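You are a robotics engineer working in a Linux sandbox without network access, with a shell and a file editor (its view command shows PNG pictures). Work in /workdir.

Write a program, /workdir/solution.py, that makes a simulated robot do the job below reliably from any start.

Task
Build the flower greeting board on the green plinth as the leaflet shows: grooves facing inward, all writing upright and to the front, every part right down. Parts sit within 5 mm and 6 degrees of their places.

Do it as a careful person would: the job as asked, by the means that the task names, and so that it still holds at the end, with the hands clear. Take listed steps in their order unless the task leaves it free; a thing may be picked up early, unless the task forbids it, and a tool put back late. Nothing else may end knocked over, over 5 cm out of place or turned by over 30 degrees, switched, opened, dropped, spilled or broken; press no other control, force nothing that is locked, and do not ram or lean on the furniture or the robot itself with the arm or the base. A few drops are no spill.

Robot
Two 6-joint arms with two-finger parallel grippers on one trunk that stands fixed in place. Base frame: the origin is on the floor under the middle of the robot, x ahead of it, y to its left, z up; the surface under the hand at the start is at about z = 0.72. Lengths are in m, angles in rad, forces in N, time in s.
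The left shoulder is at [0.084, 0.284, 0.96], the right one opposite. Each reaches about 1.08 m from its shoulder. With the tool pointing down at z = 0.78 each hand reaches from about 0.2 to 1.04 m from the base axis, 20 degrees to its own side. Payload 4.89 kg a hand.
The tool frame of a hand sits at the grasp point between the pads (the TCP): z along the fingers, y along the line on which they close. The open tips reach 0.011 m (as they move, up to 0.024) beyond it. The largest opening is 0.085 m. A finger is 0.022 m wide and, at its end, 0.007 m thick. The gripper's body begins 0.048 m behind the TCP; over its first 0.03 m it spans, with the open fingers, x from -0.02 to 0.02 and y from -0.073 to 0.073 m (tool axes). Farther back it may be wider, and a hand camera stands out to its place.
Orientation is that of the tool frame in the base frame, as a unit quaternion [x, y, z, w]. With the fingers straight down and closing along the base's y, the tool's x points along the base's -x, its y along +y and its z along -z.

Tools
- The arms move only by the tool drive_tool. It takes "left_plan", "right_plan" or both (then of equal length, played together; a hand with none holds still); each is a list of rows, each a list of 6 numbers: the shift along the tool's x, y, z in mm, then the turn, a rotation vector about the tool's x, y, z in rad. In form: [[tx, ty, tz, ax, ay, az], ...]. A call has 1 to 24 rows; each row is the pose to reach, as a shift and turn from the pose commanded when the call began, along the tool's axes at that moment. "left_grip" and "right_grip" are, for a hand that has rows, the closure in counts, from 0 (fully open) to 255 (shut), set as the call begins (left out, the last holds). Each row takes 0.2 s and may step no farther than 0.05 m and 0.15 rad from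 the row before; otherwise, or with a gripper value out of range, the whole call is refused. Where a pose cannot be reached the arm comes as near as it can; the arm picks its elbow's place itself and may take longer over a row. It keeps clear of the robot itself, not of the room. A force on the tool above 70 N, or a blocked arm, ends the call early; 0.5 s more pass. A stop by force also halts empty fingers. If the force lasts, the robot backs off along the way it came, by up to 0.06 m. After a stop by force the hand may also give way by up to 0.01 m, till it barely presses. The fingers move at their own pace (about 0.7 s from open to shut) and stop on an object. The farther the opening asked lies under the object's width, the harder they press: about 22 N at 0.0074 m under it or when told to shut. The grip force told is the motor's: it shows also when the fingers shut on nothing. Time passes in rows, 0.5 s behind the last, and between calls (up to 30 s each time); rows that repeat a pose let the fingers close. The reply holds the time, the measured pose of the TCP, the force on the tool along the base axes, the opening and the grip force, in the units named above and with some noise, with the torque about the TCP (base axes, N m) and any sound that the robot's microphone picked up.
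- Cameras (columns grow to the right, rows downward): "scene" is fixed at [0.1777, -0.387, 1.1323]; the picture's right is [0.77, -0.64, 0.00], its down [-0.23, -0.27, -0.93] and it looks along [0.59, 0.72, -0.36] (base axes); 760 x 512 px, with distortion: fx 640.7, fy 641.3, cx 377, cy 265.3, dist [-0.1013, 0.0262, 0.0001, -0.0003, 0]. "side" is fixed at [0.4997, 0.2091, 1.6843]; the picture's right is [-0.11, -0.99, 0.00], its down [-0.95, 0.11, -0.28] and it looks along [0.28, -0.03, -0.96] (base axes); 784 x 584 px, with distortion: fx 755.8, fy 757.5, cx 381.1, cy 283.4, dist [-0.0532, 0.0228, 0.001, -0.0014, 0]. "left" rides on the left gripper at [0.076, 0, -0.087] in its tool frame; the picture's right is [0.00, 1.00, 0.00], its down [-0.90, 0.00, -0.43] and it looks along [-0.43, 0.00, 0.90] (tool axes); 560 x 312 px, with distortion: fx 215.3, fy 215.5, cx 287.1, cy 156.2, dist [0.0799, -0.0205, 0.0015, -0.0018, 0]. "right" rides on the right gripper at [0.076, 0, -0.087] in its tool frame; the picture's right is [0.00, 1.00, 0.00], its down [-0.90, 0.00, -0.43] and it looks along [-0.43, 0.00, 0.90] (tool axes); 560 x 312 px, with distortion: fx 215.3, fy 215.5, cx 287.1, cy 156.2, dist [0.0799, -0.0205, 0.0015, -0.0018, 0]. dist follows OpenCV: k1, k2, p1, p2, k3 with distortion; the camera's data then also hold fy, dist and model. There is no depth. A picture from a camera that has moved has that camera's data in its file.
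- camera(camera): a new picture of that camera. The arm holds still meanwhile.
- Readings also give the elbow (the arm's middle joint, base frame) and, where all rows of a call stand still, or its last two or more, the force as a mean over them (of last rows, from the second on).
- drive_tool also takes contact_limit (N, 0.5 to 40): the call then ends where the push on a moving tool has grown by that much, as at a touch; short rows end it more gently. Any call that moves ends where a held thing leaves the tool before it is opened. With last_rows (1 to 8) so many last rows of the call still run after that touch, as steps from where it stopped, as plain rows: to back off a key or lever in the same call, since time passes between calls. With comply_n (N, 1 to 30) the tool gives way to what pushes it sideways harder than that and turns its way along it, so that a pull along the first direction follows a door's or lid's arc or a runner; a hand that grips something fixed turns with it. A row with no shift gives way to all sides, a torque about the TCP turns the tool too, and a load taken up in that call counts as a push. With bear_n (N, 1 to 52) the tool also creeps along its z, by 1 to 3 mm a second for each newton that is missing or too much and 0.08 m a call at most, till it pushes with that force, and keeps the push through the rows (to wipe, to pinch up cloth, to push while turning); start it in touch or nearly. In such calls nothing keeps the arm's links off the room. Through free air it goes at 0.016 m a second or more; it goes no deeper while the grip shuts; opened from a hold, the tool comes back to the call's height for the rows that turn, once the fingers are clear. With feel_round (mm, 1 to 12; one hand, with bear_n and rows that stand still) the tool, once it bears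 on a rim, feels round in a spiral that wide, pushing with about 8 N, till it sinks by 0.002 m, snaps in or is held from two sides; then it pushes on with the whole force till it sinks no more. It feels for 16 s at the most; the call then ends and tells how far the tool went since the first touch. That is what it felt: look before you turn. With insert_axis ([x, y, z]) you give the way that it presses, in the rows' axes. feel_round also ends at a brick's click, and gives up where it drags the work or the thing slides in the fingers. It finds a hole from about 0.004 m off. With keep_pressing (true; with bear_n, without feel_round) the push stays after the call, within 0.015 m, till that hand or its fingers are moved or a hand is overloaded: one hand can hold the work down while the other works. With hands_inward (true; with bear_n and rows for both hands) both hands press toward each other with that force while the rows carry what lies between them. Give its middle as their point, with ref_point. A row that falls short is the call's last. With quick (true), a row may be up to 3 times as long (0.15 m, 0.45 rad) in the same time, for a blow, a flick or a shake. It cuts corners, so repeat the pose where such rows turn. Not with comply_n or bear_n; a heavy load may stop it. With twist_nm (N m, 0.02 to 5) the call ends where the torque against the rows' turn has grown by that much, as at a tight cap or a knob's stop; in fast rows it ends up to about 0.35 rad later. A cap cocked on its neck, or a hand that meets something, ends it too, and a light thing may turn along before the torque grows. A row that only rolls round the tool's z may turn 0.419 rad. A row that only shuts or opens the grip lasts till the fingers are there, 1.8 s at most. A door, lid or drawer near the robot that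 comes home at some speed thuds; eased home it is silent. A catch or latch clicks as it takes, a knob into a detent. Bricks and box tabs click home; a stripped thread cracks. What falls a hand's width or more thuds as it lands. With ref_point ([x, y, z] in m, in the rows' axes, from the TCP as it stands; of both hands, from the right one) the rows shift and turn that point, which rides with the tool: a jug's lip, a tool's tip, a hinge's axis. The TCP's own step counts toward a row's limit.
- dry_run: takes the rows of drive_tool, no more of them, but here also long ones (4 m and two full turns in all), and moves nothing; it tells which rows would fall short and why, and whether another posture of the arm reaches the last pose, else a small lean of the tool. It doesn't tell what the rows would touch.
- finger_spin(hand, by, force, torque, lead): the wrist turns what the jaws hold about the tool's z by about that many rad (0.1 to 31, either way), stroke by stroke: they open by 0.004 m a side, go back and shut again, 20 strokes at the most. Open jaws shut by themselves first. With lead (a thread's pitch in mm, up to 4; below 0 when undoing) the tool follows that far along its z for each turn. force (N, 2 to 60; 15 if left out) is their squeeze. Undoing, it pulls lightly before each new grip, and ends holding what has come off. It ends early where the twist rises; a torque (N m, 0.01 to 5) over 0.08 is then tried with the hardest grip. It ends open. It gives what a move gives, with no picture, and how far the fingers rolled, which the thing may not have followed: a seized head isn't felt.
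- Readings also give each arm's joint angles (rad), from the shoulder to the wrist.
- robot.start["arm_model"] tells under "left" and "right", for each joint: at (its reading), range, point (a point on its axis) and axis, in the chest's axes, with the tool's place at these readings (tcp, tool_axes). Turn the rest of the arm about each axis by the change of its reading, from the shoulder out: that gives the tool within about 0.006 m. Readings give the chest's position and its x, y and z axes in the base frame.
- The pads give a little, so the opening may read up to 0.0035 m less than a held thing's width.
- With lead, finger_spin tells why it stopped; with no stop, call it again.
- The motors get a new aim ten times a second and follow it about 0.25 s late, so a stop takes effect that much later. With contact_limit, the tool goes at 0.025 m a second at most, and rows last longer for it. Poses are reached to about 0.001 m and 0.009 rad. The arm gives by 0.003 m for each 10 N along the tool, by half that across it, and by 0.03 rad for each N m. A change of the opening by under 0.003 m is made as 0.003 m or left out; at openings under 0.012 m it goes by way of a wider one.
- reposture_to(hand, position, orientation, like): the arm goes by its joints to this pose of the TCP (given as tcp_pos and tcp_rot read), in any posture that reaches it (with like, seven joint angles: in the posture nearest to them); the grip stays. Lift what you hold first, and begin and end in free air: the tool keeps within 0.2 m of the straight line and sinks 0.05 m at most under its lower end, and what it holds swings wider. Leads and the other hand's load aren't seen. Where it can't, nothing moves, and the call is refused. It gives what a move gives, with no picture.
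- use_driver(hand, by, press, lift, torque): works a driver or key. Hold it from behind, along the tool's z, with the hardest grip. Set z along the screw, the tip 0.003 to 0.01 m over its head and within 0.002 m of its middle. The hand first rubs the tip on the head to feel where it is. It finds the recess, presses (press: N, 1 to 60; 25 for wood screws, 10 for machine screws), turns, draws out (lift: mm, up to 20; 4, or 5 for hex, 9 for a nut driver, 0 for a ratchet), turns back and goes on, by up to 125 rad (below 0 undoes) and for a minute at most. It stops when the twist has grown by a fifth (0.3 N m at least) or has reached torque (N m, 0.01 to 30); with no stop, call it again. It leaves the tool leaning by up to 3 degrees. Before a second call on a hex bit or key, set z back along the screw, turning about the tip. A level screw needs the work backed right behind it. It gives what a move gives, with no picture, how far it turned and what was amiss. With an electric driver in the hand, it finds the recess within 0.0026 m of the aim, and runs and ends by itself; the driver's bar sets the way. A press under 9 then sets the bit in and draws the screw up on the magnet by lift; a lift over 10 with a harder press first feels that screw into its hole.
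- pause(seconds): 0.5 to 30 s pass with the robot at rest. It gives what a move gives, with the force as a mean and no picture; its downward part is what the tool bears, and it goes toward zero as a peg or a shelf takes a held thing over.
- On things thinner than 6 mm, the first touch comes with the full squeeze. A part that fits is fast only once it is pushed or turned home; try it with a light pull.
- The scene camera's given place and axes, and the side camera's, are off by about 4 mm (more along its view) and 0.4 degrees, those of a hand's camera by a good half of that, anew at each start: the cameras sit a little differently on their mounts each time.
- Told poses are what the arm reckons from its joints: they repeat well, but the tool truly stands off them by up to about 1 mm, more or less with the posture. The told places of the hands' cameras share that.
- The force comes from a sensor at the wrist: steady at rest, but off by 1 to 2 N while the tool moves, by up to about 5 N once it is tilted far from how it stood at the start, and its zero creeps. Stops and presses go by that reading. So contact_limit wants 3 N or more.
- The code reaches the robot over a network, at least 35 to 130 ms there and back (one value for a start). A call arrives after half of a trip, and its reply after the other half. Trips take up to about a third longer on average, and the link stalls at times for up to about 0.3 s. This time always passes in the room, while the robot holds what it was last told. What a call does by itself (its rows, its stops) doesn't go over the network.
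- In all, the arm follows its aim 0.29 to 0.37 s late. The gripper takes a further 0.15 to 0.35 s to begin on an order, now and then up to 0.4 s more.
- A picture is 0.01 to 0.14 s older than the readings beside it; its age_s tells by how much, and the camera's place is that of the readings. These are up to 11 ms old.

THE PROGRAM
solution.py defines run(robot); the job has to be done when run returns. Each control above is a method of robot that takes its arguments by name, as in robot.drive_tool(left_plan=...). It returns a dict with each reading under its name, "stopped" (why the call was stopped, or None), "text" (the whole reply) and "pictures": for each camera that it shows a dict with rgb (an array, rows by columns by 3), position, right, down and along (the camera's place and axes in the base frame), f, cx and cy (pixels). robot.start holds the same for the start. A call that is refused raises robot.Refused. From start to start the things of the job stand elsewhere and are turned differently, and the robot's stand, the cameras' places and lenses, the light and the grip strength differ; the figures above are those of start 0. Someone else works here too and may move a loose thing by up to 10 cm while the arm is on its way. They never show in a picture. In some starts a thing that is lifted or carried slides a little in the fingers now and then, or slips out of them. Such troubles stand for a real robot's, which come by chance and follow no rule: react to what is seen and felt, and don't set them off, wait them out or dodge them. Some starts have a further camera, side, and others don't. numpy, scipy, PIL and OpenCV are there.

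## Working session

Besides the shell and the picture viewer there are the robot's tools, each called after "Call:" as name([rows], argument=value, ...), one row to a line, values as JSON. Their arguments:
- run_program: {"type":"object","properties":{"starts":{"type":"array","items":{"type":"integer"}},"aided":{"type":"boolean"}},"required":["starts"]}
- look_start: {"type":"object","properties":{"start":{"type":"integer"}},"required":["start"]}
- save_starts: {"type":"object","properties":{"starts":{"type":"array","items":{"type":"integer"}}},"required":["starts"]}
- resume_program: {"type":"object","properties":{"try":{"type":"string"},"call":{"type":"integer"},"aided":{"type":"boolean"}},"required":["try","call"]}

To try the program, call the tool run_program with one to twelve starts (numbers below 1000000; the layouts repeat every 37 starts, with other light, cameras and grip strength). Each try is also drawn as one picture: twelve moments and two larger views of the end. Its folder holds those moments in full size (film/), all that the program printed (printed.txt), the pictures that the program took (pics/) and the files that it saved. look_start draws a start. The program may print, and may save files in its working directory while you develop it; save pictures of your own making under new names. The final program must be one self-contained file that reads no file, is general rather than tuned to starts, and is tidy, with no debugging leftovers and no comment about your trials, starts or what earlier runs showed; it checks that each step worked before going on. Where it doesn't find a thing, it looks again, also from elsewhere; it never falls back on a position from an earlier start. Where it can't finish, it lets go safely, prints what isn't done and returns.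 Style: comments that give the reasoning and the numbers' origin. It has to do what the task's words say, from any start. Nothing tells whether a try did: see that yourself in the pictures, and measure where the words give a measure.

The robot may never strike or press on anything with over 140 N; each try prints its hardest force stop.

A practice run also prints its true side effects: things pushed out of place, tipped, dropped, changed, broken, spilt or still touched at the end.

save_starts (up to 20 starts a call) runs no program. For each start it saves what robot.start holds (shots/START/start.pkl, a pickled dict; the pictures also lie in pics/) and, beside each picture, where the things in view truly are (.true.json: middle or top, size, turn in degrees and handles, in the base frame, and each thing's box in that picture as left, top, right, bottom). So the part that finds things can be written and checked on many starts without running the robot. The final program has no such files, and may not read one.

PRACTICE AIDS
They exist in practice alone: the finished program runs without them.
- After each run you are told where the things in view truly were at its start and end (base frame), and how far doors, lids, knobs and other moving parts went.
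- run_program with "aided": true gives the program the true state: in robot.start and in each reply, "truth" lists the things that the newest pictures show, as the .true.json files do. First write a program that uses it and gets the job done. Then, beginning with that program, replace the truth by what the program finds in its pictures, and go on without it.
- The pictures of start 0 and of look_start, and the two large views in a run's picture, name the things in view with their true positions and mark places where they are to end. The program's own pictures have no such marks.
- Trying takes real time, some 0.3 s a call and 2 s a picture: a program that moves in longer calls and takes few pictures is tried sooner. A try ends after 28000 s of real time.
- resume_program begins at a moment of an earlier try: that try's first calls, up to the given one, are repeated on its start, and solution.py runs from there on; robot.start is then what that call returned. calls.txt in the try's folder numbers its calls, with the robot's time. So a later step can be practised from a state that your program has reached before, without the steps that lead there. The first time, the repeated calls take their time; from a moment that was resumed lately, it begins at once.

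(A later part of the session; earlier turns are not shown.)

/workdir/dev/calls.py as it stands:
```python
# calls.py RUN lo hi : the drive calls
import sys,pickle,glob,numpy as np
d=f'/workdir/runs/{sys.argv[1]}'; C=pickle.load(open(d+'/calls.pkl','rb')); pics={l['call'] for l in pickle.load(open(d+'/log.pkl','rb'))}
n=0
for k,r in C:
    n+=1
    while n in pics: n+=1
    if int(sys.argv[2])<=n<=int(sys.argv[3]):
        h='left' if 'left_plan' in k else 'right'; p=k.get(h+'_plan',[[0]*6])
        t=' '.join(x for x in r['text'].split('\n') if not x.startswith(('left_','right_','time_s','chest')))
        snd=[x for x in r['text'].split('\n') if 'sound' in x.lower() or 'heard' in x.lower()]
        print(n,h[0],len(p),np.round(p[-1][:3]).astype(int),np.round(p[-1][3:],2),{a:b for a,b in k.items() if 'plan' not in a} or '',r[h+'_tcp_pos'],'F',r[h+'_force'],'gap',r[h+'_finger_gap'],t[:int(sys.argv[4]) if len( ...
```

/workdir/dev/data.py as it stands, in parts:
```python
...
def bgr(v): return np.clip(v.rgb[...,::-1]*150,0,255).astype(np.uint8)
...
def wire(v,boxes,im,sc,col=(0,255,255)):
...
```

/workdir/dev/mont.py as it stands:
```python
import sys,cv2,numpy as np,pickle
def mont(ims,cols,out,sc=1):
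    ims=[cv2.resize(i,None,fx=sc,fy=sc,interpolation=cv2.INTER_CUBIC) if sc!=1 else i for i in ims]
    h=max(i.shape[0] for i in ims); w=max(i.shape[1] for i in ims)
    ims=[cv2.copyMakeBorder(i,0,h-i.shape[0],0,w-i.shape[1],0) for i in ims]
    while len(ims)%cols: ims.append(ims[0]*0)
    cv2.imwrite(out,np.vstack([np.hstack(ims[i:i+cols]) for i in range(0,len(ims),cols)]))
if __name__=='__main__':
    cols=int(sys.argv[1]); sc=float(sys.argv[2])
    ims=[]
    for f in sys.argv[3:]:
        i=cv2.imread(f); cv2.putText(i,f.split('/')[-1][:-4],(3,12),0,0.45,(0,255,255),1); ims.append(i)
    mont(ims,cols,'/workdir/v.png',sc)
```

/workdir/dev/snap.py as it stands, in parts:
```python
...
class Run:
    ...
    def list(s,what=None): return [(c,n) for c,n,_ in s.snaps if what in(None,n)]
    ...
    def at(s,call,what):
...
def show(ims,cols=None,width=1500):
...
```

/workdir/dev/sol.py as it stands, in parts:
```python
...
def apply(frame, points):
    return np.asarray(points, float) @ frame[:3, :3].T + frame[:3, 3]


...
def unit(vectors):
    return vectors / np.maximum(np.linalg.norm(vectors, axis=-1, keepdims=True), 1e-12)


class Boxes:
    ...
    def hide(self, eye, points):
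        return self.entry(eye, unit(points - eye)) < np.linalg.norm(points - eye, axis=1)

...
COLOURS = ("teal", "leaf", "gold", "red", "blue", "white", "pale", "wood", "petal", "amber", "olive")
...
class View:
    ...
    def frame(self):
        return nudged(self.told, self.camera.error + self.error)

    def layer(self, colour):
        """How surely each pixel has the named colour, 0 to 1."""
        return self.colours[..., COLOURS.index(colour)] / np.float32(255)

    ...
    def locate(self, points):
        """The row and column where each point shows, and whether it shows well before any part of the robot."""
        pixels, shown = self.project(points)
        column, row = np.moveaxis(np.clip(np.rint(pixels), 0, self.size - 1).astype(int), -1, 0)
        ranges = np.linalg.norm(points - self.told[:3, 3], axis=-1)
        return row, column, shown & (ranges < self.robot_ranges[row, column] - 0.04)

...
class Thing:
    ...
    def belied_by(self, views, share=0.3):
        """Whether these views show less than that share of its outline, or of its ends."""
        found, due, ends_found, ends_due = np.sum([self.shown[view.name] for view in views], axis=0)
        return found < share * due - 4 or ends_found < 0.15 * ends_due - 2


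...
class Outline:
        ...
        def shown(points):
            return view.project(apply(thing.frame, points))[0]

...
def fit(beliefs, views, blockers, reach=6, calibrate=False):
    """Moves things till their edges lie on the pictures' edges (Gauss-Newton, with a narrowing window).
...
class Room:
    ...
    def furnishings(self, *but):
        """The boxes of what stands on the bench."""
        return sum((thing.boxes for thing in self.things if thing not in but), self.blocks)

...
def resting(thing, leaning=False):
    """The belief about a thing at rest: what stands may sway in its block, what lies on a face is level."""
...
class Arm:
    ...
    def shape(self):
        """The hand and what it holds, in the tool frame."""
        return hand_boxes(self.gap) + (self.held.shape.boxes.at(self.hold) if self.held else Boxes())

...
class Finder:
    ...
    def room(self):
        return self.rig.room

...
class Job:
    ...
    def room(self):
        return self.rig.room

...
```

View /workdir/v.png

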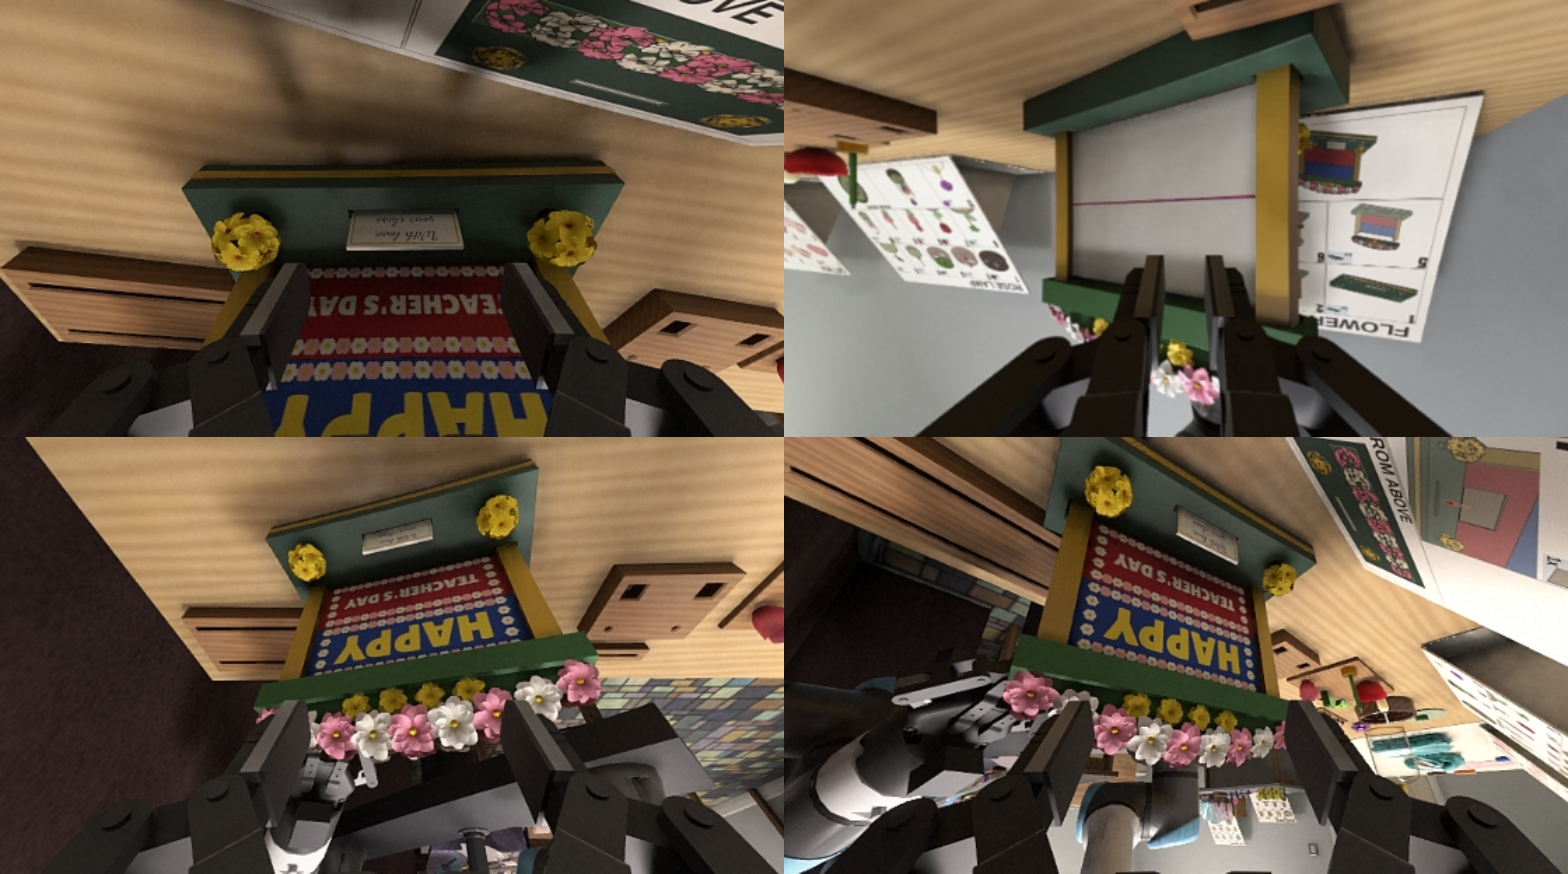

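Call:
run_program(starts=[220,208], aided=true)

```text
start 220: the program ran to its end; ended at 3127 s after 1331 calls; force stops 0; side effects: none; picture: runs/043_start220/film.png
truly, at the start (base frame, m): green plinth middle [0.589, -0.532, 0.734], turned 50.0 degrees; red lettered panel middle [0.653, -0.221, 0.759], turned -135.0 degrees; blue lettered panel middle [0.698, -0.266, 0.759], turned -135.0 degrees; gold grooved post middle [0.439, -0.601, 0.812], turned 135.0 degrees; yellow posy middle [0.458, -0.51, 0.748], turned 28.0 degrees; gold grooved post middle [0.382, -0.657, 0.812], turned 135.0 degrees; yellow posy middle [0.246, -0.624, 0.748], turned -43.0 degrees; pink flower crown middle [0.47, -0.371, 0.751], turned 50.0 degrees; white name card middle [0.329, -0.548, 0.745], turned -135.0 degrees; cream light bud middle [0.225, -0.875, 0.752], turned -135.0 degrees; rose lamp leaflet middle [0.335, -1.056, 0.853], turned -135.0 degrees; wide red petal cup middle [0.281, -0.818, 0.747], turned -135.0 degrees; pale green calyx middle [0.165, -0.818, 0.738], turned -135.0 degrees; round lamp base middle [0.114, -0.947, 0.745], turned -135.0 degrees; sleeve with two leaves middle [0.227, -0.757, 0.747], turned -135.0 degrees; white battery with a red end middle [0.053, -0.824, 0.733], turned -135.0 degrees
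truly, at the end (base frame, m): green plinth middle [0.589, -0.532, 0.734], turned 50.0 degrees; red lettered panel middle [0.573, -0.52, 0.781], turned 50.0 degrees; blue lettered panel middle [0.573, -0.52, 0.847], turned 50.0 degrees; gold grooved post middle [0.509, -0.596, 0.812], turned 50.0 degrees; yellow posy middle [0.553, -0.617, 0.756], turned -156.0 degrees; gold grooved post middle [0.638, -0.443, 0.812], turned -130.0 degrees; yellow posy middle [0.667, -0.483, 0.756], turned 54.0 degrees; pink flower crown middle [0.573, -0.519, 0.914], turned -130.0 degrees; white name card middle [0.544, -0.416, 0.721], turned -134.0 degrees; flower board leaflet middle [0.841, -0.56, 0.853], turned -135.0 degrees
the plinth has moved; trying again
the plinth has moved; trying again
the plinth has moved; trying again
the plinth has moved; trying again
the left arm did not get through: it fell short; trying again
the left arm did not get through: it fell short; trying again
the red panel has come out; trying again
the red panel has come out; trying again
the fingers missed the name card; trying again
the name card cannot be passed to the other hand; trying again
the name card slipped out of the right hand; trying again
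the right arm did not get through: stopped in row 14 (right hand): the arm was blocked (forearm on something outside); the commanded pose is now the measured one; trying again
no hand could take the name card where it was; trying again
the red panel has come out; trying again
Not done: name card.

start 208: the program ran to its end; ended at 954 s after 436 calls; force stops 0; side effects: none; picture: runs/043_start208/film.png
truly, at the start (base frame, m): green plinth middle [0.656, -0.453, 0.734], turned 59.0 degrees; red lettered panel middle [0.653, -0.221, 0.759], turned -135.0 degrees; blue lettered panel middle [0.698, -0.266, 0.759], turned -135.0 degrees; gold grooved post middle [0.439, -0.601, 0.812], turned 135.0 degrees; yellow posy middle [0.415, -0.537, 0.748], turned 114.0 degrees; gold grooved post middle [0.382, -0.657, 0.812], turned 135.0 degrees; yellow posy middle [0.522, -0.593, 0.748], turned 177.0 degrees; pink flower crown middle [0.444, -0.413, 0.751], turned -133.0 degrees; white name card middle [0.329, -0.548, 0.745], turned -135.0 degrees; narrow pink petal cup middle [0.285, -0.698, 0.749], turned -135.0 degrees; stem with a brass nut middle [0.343, -0.756, 0.772], turned -135.0 degrees; flower board leaflet middle [0.819, -0.581, 0.853], turned -136.0 degrees
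truly, at the end (base frame, m): green plinth middle [0.656, -0.453, 0.734], turned 59.0 degrees; red lettered panel middle [0.639, -0.442, 0.781], turned 59.0 degrees; blue lettered panel middle [0.639, -0.442, 0.847], turned 59.0 degrees; gold grooved post middle [0.586, -0.528, 0.812], turned 59.0 degrees; yellow posy middle [0.726, -0.392, 0.756], turned 24.0 degrees; gold grooved post middle [0.691, -0.357, 0.812], turned -121.0 degrees; yellow posy middle [0.633, -0.543, 0.756], turned -89.0 degrees; pink flower crown middle [0.639, -0.443, 0.914], turned -121.0 degrees; flower board leaflet middle [0.819, -0.581, 0.853], turned -136.0 degrees
the left arm did not get through: it fell short; trying again
the left arm did not get through: it fell short; trying again
The board is built.
```

```bash
cd /workdir/dev; export PYTHONPATH=.:$PYTHONPATH; python verdict.py 043; head -40 ../runs/043_start220/debug.txt | cut -c1-200
```

```text
043_start208 ['card [-0.  2.  0.] y0 t5']  436  954s END cpu 168 rss 627
      88  ! drive the left arm did not get through: it fell short
      91  ! drive the left arm did not get through: it fell short
     396  handed right -> left
     408  handed left -> right
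043_start220 ['card [ 60. 139. -37.] y176 t90'] 1331 3126s END cpu 841 rss 1202
      59  ! calibrate the plinth has moved
      84  ! calibrate the plinth has moved
     110  ! calibrate the plinth has moved
     135  ! calibrate the plinth has moved
     190  ! drive the left arm did not get through: it fell short
     193  ! drive the left arm did not get through: it fell short
     484  ! check_board the red panel has come out
     502  set down
     525  set down
     556  set down
     704  handed right -> left
     717  handed left -> right
     764  handed right -> left
     776  handed left -> right
     785  ! check_board the red panel has come out
     803  set down
     824  set down
     850  set down
     921  handed left -> right
    1003  ! close_on the fingers missed the name card
    1041  ! hand_over the name card cannot be passed to the other hand
    1057  ! drive the name card slipped out of the right hand
    1073  ! NO PICK
    1077  ! drive the right arm did not get through: stopped in row 14 (right hand): the arm was blocked (forearm on something outside
    1086  ! NO PICK
    1092  NUDGED [46.7 51.5 0.0]
    1092  ! attempt no hand could take the name card where it was
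    1124  handed right -> left
    1136  handed left -> right
    1144  ! check_board the red panel has come out
    1162  set down
    1185  set down
    1211  set down
  31   77s  overview 12
  31   77s survey [('leaf', '0.85'), ('leaf', '0.76'), ('plin', '0.91'), ('crow', '0.78'), ('red ', '0.88'), ('blue', '0.88'), ('post', '0.89'), ('post', '0.86'), ('name', '0.73'), ('posy', '0.69'), (
  40  135s  recognise plinth True 0.94 ri118/124 ri117/118 ri122/122 e103/105 err[0.2 -0.9 -0.0] yaw -0.1 tilt 0.0/0
  40  135s   sides plinth [1.51 -1.59][0 0]
  40  135s  found plinth True 3 err[0.2 -0.9 0.0] yaw -0.1 tilt 0.0/0
  59  177s  ! calibrate the plinth has moved
  65  188s  recognise plinth True 0.94 ri99/101 ri107/107 ri99/100 e76/76 err[0.3 -1.2 0.0] yaw -0.1 tilt 0.0/0
  65  188s   sides plinth [1.61 -1.26][-0 0]
  65  188s  found plinth True 3 err[0.3 -1.2 0.0] yaw -0.1 tilt 0.0/0
  84  231s  ! calibrate the plinth has moved
  91  247s  recognise plinth True 0.93 ri99/100 ri102/104 ri99/101 e71/73 err[0.0 -0.8 -0.0] yaw -0.2 tilt 0.0/0
  91  247s   sides plinth [1.72 -1.11][-0 0]
  91  247s  found plinth True 3 err[0.0 -0.8 0.1] yaw -0.2 tilt 0.0/0
 110  291s  ! calibrate the plinth has moved
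 117  308s  recognise plinth True 0.94 ri117/117 ri87/89 ri111/113 e81/84 err[-0.2 -0.9 0.0] yaw -0.0 tilt 0.0/0
 117  308s   sides plinth [1.56 -1.74][0 0]
 117  308s  found plinth True 3 err[-0.2 -0.9 0.0] yaw -0.0 tilt 0.0/0
 135  346s  ! calibrate the plinth has moved
 142  360s  recognise plinth True 0.94 ri94/94 ri117/117 ri87/89 e62/63 err[-0.0 -1.0 -0.0] yaw -0.0 tilt 0.0/0
 142  360s   sides plinth [1.53 -1.70][0 0]
 142  360s  found plinth True 3 err[-0.0 -1.0 0.0] yaw -0.0 tilt 0.0/0
 163  404s calibrated [('right', '[-0.5 0.4 -2.7 -5.0 1.7 1.6]'), ('left', '[1.5 3.9 2.6 -5.5 -1.6 2.4]')] 0.91 err[-0.1 -0.5 -0.1] yaw -0.0 tilt 0.0/0
 170  417s  recognise red panel True 0.90 ri69/71 ri69/71 ri72/75 e43/49 err[-0.0 -0.5 0.5] yaw 0.1 tilt 0.2/0
 170  417s  found red panel False 3 err[-0.0 -0.5 0.5] yaw 0.1 tilt 0.2/0
 172  422s  print red panel (33, 109, 7) err[-0.1 -0.4 0.7] yaw 0.1 tilt 0.6/0
 178  432s  recognise blue panel True 0.90 ri74/75 ri64/64 ri71/76 e49/57 err[0.4 -0.9 0.4] yaw -0.0 tilt 0.3/0
 178  432s  found blue panel False 3 err[0.4 -0.9 0.4] yaw -0.0 tilt 0.3/0
 180  438s  print blue panel (33, 109, 7) err[0.2 -0.7 0.4] yaw 0.1 tilt 0.1/0
 188  459s  recognise name card True 0.67 le19/31 ri23/27 ri28/31 e14/23 err[0.2 -0.7 -0.2] yaw -0.1 tilt 0.2/0
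 188  459s  found name card False 3 err[0.2 -0.7 -0.2] yaw 179.9 tilt 0.2/0
 190  466s  ! drive the left arm did not get through: it fell short
 193  473s  ! drive the left arm did not get through: it fell short
 202  494s  recognise name card True 0.63 le23/30 ri17/28 ri26/30 e4/11 err[-0.1 -0.7 0.0] yaw 0.1 tilt 0.2/0
 202  494s  found name card False 3 err[-0.1 -0.7 0.0] yaw 0.1 tilt 0.2/0
 205  504s  print name card (33, 57, 7) err[-0.0 -0.7 0.1] yaw 0.0 tilt 0.4/0
 205  504s STEP left post
 213  533s  recognise post True 0.87 ri80/83 ri73/83 ri71/74 e0/0 err[-0.2 -0.6 1.2] yaw -179.9 tilt 0.0/0
 213  533s   sides post [-0.08 -0.25 0.65 -0.00][-0 0]
 213  533s  found post True 3 err[-0.2 -0.6 1.2] yaw 0.1 tilt 0.0/0
 222  553s  closed right gap 18.0 tcp [-0 0 165] z [0.00 0.00 -1.00] look /83 ri71/74 sc65/67 ri46/48 si32/34 e0/0 err[0.5 0.2 1.2] yaw 0.3 tilt 0.5/0
```

```bash
cd /workdir/dev; export PYTHONPATH=.:$PYTHONPATH; grep -n "def wire" -A14 data.py | head -40; grep -n "def bgr\|def classim\|def strip" -A4 data.py; sed -n '/ 4[4-9][0-9] /p' ../runs/043_start220/debug.txt | cut -c1-200 | head -20
cat > t_gone.py <<'E'
from snap import *
R=Run('043_start220')
ims=[]
for call in (484,785,1144):
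    job,(views,before)=R.at(call,'check_board')
    thing=job.steps[2].part
    patches, blockers = thing.shape.patches, job.room.furnishings(thing)
    points, normals = S.apply(thing.frame, patches[:, :3]), patches[:, 3:6] @ thing.frame[:3, :3].T
    for view in views:
        (row, column, shown), eye = view.locate(points), view.frame[:3, 3]
        shown &= np.sum(normals * S.unit(eye - points), axis=1) > 0.4
        shown &= ~blockers.hide(eye, points + 0.003 * normals)
        im=bgr(view).copy()
        for colour in set(patches[shown, 7]):
            own = shown & (patches[:, 7] == colour)
            m=S.ndimage.maximum_filter(view.layer(S.COLOURS[int(colour)]), 7)[row[own], column[own]]
            rgb=np.median(view.rgb[row[own],column[own]],0)
            print(call,view.name,S.COLOURS[int(colour)],len(m),m.mean(),rgb,np.log((rgb[0]+.04)/(rgb[1]+.04)),np.log((rgb[1]+.04)/(rgb[2]+.04)))
        for r,c in zip(row[shown],column[shown]): cv2.circle(im,(int(c),int(r)),1,(0,255,0),-1)
        if call==484: ims.append(im)
show(ims)
E
python t_gone.py
```

```text
55:def wire(v,boxes,im,sc,col=(0,255,255)):
56-    import itertools
57-    for f,h in zip(boxes.frames,boxes.halves):
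58-        for ax in range(3):
59-            for a,b in itertools.product((-1,1),repeat=2):
60-                p=np.zeros((12,3)); p[:,ax]=np.linspace(-1,1,12); p[:,(ax+1)%3]=a; p[:,(ax+2)%3]=b
61-                uv,ok=v.project(S.apply(f,p*h))
62-                for i in range(11):
63-                    if ok[i] and ok[i+1]: cv2.line(im,tuple(int(x) for x in((uv[i]+.5)*sc-.5)*16),tuple(int(x) for x in((uv[i+1]+.5)*sc-.5)*16),col,1,16,4)
64-    return im
65-def tilted(t,shape):
66-    return trueframe(t,shape)
67-def crop(v,things,sc=4,pad=12,cls=False):
68-    im=draw(v,things,im=cv2.resize(classim(v),None,fx=sc,fy=sc,interpolation=0) if cls else None,sc=sc); px=np.concatenate([v.project(S.apply(t.frame,t.shape.corners))[0] for t in things[:1]])
69-    lo=np.clip(px.min(0)-pad,0,v.size-1).astype(int)*sc; hi=np.clip(px.max(0)+pad,1,v.size).astype(int)*sc
23:def bgr(v): return np.clip(v.rgb[...,::-1]*150,0,255).astype(np.uint8)
24:def classim(v):
25-    c=v.colours/255.; c[...,8:]*=0.9; im=(PAL[c.argmax(-1)]*c.max(-1)[...,None]).astype(np.uint8); m=v.robot_ranges<8; im[m]//=3; im[m,0]+=40; return im
26-SH={'plinth':S.PLINTH,'red lett':S.RED_PANEL,'blue lett':S.BLUE_PANEL,'post':S.POST,'crown':S.CROWN,'posy':S.POSY,'card':S.CARD}
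27-def trueframe(t,shape):
28-    R=S.turn(S.Z,np.radians(t['yaw'])); return S.pose(np.array(t['centre'])-R@shape.middle,R)
--
71:def strip(ims,h=None):
72-    h=max(i.shape[0] for i in ims); return np.hstack([cv2.copyMakeBorder(i,0,h-i.shape[0],0,4,0) for i in ims])
 447  981s  gauge 0.61 ri39/46 sc2/7 e0/0 slid [0 -1 1 -14 1 -5] err[0.5 -1.2 0.8] yaw 138.6 tilt 1.0/1 | pl 0.80 e45/51
 450  989s   felt 10 short [0.3 -0.5 3.9] F [1.5, -0.4, 2.1]
 456  994s  sits left posy True 0.66 ri31/36 sc19/27 e0/0 [-1.7 0.5 1.1 -1.6 1.1 -1.9] None
 456  994s DONE left posy err[-1.1 0.2 0.5] yaw -154.0 tilt 0.1/0 cpu 164
 456  994s STEP right posy
 465 1025s  recognise posy True 0.79 ri43/48 ri40/47 ri35/38 e0/0 err[0.1 -1.1 -0.1] yaw 13.9 tilt 0.5/0
 465 1025s  found posy True 3 err[0.1 -1.1 -0.1] yaw 13.9 tilt 0.5/0
 473 1047s  closed right gap 34.9 tcp [3 -1 50] z [-0.35 0.15 -0.92] look /38 sc30/41 ri39/46 le28/37 si25/27 e0/0 err[-0.1 -0.9 -0.0] yaw 14.0 tilt 0.7/0
 484 1074s  gauge 0.60 ri28/37 le10/13 e0/0 slid [-0 0 1 3 2 -10] err[0.3 -1.1 1.2] yaw 13.9 tilt 0.1/1 | pl 0.74 e53/66
 484 1074s  ! check_board the red panel has come out
 492 1089s  recognise red panel True 0.74 le19/19 le18/19 le15/17 e0/0 err[1.6 0.7 0.8] yaw 1.1 tilt 0.4/0
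 492 1089s   sides red panel [-0.00 -0.10 -0.00 -0.14][0 0]
 494 1095s   sides red panel [-0.00 -0.12 -0.00 -0.18][-0 0]
 496 1097s   sides red panel [-0.00 -0.23 -0.00 -0.29][-0 0]
 496 1097s  found red panel False 5 err[3.3 2.1 0.3] yaw 1.4 tilt 0.9/0
484 ('right', 224) red 21 1.0 [0.58 0.16 0.14] 1.1231476 0.108441964
484 ('scene', 225) pale 55 0.09012478 [0.68 0.53 0.37] 0.22754022 0.33602083
785 ('scene', 350) pale 55 0.028805705 [0.7  0.54 0.36] 0.24471374 0.38161618
785 ('left', 352) pale 8 1.0 [0.78 0.64 0.51] 0.18141797 0.21337113
1144 ('scene', 493) pale 55 0.018110517 [0.71 0.54 0.35] 0.2545204 0.39840677
1144 ('left', 495) pale 11 1.0 [0.69 0.61 0.48] 0.1124747 0.23559366
```

View /workdir/v.png

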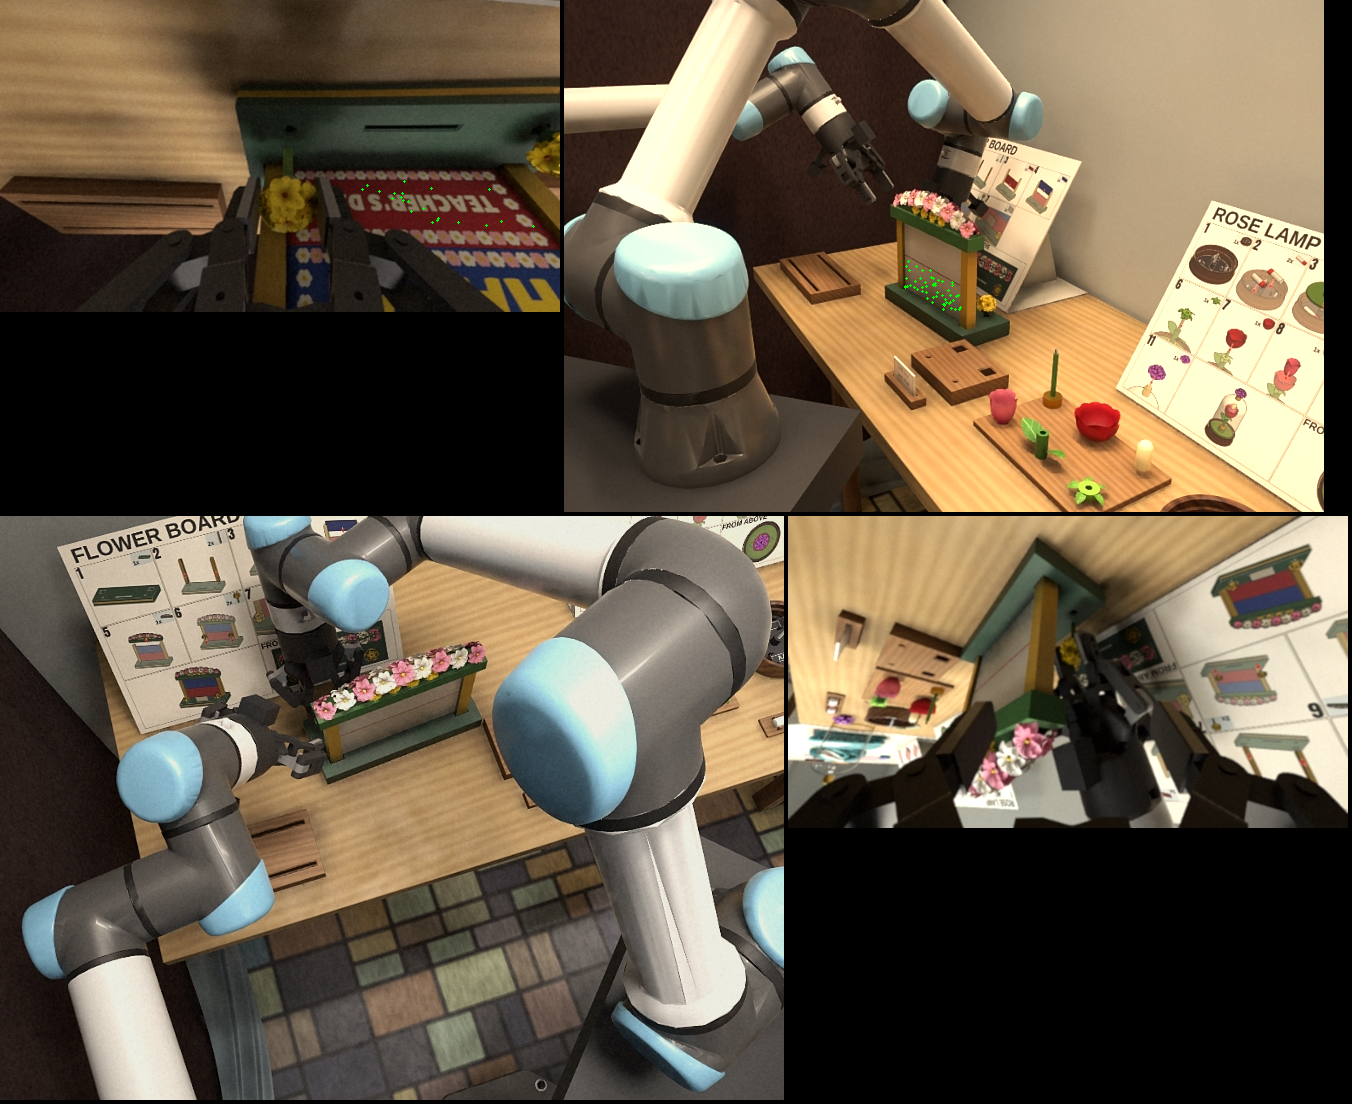

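```bash
cd /workdir/dev; export PYTHONPATH=.:$PYTHONPATH; grep -n "def belied_by" -B12 -A12 src/*.py | cut -d- -f2- | cut -c1-150; python calls.py 043_start220 186 196 330
cat > t_cal.py <<'E'
from snap import *
R=Run('043_start220')
print([ (c,n) for c,n in R.list() if c<170])
job,_=R.at(60,'calibrate')
print(S.Search)
idx=[i for i,v in enumerate(R.views) if v[1]>=0 and 40<R.L[v[1]]['call']<=59]
def mk(i):
    v=object.__new__(LazyView); v.src=i; v.__dict__['_mk']=(R,job.rig.cameras); v.camera=job.rig.cameras[R.views[i][0]]; return v
views=[mk(i) for i in idx]
S.fit([S.resting(job.plinth)],views,job.room.furnishings(job.plinth))
ims=[]
for v in views:
    print(v.name,job.plinth.shown.get(v.name),job.plinth.belied_by([v]))
    ims.append(cv2.resize(wire(v,job.plinth.boxes,bgr(v).copy(),1),None,fx=.66,fy=.66))
show(ims)
E
python t_cal.py
```

```text
180-        return self.frame[2, 2] > 0.98
181-
182-    @property
183-    def points(self):
184-        return apply(self.frame, self.shape.patches[::5, :3])
185-
186-    def match(self):
187-        """The share of its outline that the views show. A short piece matches by chance more easily,
188-        so each view is charged a few points."""
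189-        found, due, *_ = np.transpose(list(self.shown.values()))
190-        return found.sum() / (due.sum() + 8 + np.minimum(due, 3).sum())
191-
src/40_shapes.py:192:    def belied_by(self, views, share=0.3):
193-        """Whether these views show less than that share of its outline, or of its ends."""
194-        found, due, ends_found, ends_due = np.sum([self.shown[view.name] for view in views], axis=0)
195-        return found < share * due - 4 or ends_found < 0.15 * ends_due - 2
187 r 15 [25  6 -8] [-0.39 -0.2  -1.52]  [0.33, -0.5418, 0.8259] F [1.5, -0.6, 0.3] gap 0.0853 right joints allow a turn about the tool's z of: [5.585, -0.349] 
189 r 16 [-137  -25 -176] [0.33 0.28 1.74]  [0.3542, -0.4787, 1.0401] F [0.4, -0.6, -0.2] gap 0.0853 right joints allow a turn about the tool's z of: [3.491, -2.618] 
190 l 15 [-429  -90  220] [ 0.16 -0.86  0.34]  [0.2876, -0.2696, 0.946] F [-0.2, 1.2, 0.5] gap 0.0853 left hand out of reach, approached as far as the arm can: row 6 (row 6: the arm would meet the other arm; short by 0.015 m and 0.035 rad) left joints allow a turn about the tool's z of: [2.618, -3.316] 
191 l 15 [-22  -3 -56] [ 0. -0. -0.] {'contact_limit': 5} [0.288, -0.269, 1.0055] F [-0.3, 0.0, 0.6] gap 0.0853 left joints allow a turn about the tool's z of: [2.618, -3.316] 
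192 r 5 [   0   -2 -100] [-0.01 -0.   -0.  ]  [0.354, -0.4795, 1.1401] F [-0.1, 0.8, -0.7] gap 0.0853 right joints allow a turn about the tool's z of: [3.491, -2.443] 
193 l 11 [-186  -10  265] [ 0.07 -0.25  0.21]  [0.2976, -0.3359, 0.9614] F [-1.0, 0.7, 0.4] gap 0.0853 left hand out of reach, approached as far as the arm can: row 3 (row 3: the arm would meet the other arm; short by 0.027 m and 0.035 rad) left joints allow a turn about the tool's z of: [0.0, -2.443] 
194 l 14 [-25  -2 -54] [ 0. -0.  0.] {'contact_limit': 5} [0.2973, -0.3359, 1.0213] F [-0.4, 0.4, 0.3] gap 0.0853 left joints allow a turn about the tool's z of: [2.618, -3.316] 
195 r 4 [  6 -60   0] [ 0.  -0.   0.2]  [0.3369, -0.5368, 1.14] F [1.0, 0.3, 0.2] gap 0.0853 right joints allow a turn about the tool's z of: [3.491, -2.443] 
196 l 10 [-102   12  262] [ 0.25 -0.17  0.49]  [0.334, -0.5364, 0.8267] F [-0.9, 1.5, 0.3] gap 0.0853 left joints allow a turn about the tool's z of: [2.094, -3.84] 
[(31, 'overview'), (31, 'calibrate'), (40, 'recognise'), (40, 'tell_sides'), (59, 'calibrate'), (65, 'recognise'), (65, 'tell_sides'), (84, 'calibrate'), (91, 'recognise'), (91, 'tell_sides'), (110, 'calibrate'), (117, 'recognise'), (117, 'tell_sides'), (136, 'calibrate'), (142, 'recognise'), (142, 'tell_sides'), (163, 'read_print')]
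<class 'sol.Search'>
('left', 19) (np.float64(121.35104387599827), np.float64(122.82607113352937), np.float64(48.556986017918575), np.float64(49.313086238822294)) False
('left', 20) (np.float64(76.37510685614711), np.float64(102.2253872574723), np.float64(1.0), np.float64(21.993773254422265)) True
('left', 21) (np.float64(113.32308481813273), np.float64(114.32308481813271), np.float64(28.79720032586637), np.float64(30.30689480631312)) False
('left', 22) (np.float64(74.92914615740341), np.float64(102.96002273317245), np.float64(1.0), np.float64(22.992814224003897)) True
('right', 23) (np.float64(107.4529315691291), np.float64(107.45293156912909), np.float64(31.842191269823672), np.float64(31.84219126982367)) False
('right', 24) (np.float64(96.40888799067446), np.float64(101.99796321036409), np.float64(6.423003913198226), np.float64(20.0)) False
('right', 25) (np.float64(102.60599165653929), np.float64(106.49527880878946), np.float64(21.10346218561402), np.float64(22.468351895293544)) False
('right', 26) (np.float64(98.16572453665711), np.float64(100.01610238510614), np.float64(18.311701413051594), np.float64(23.663012703388365)) False
```

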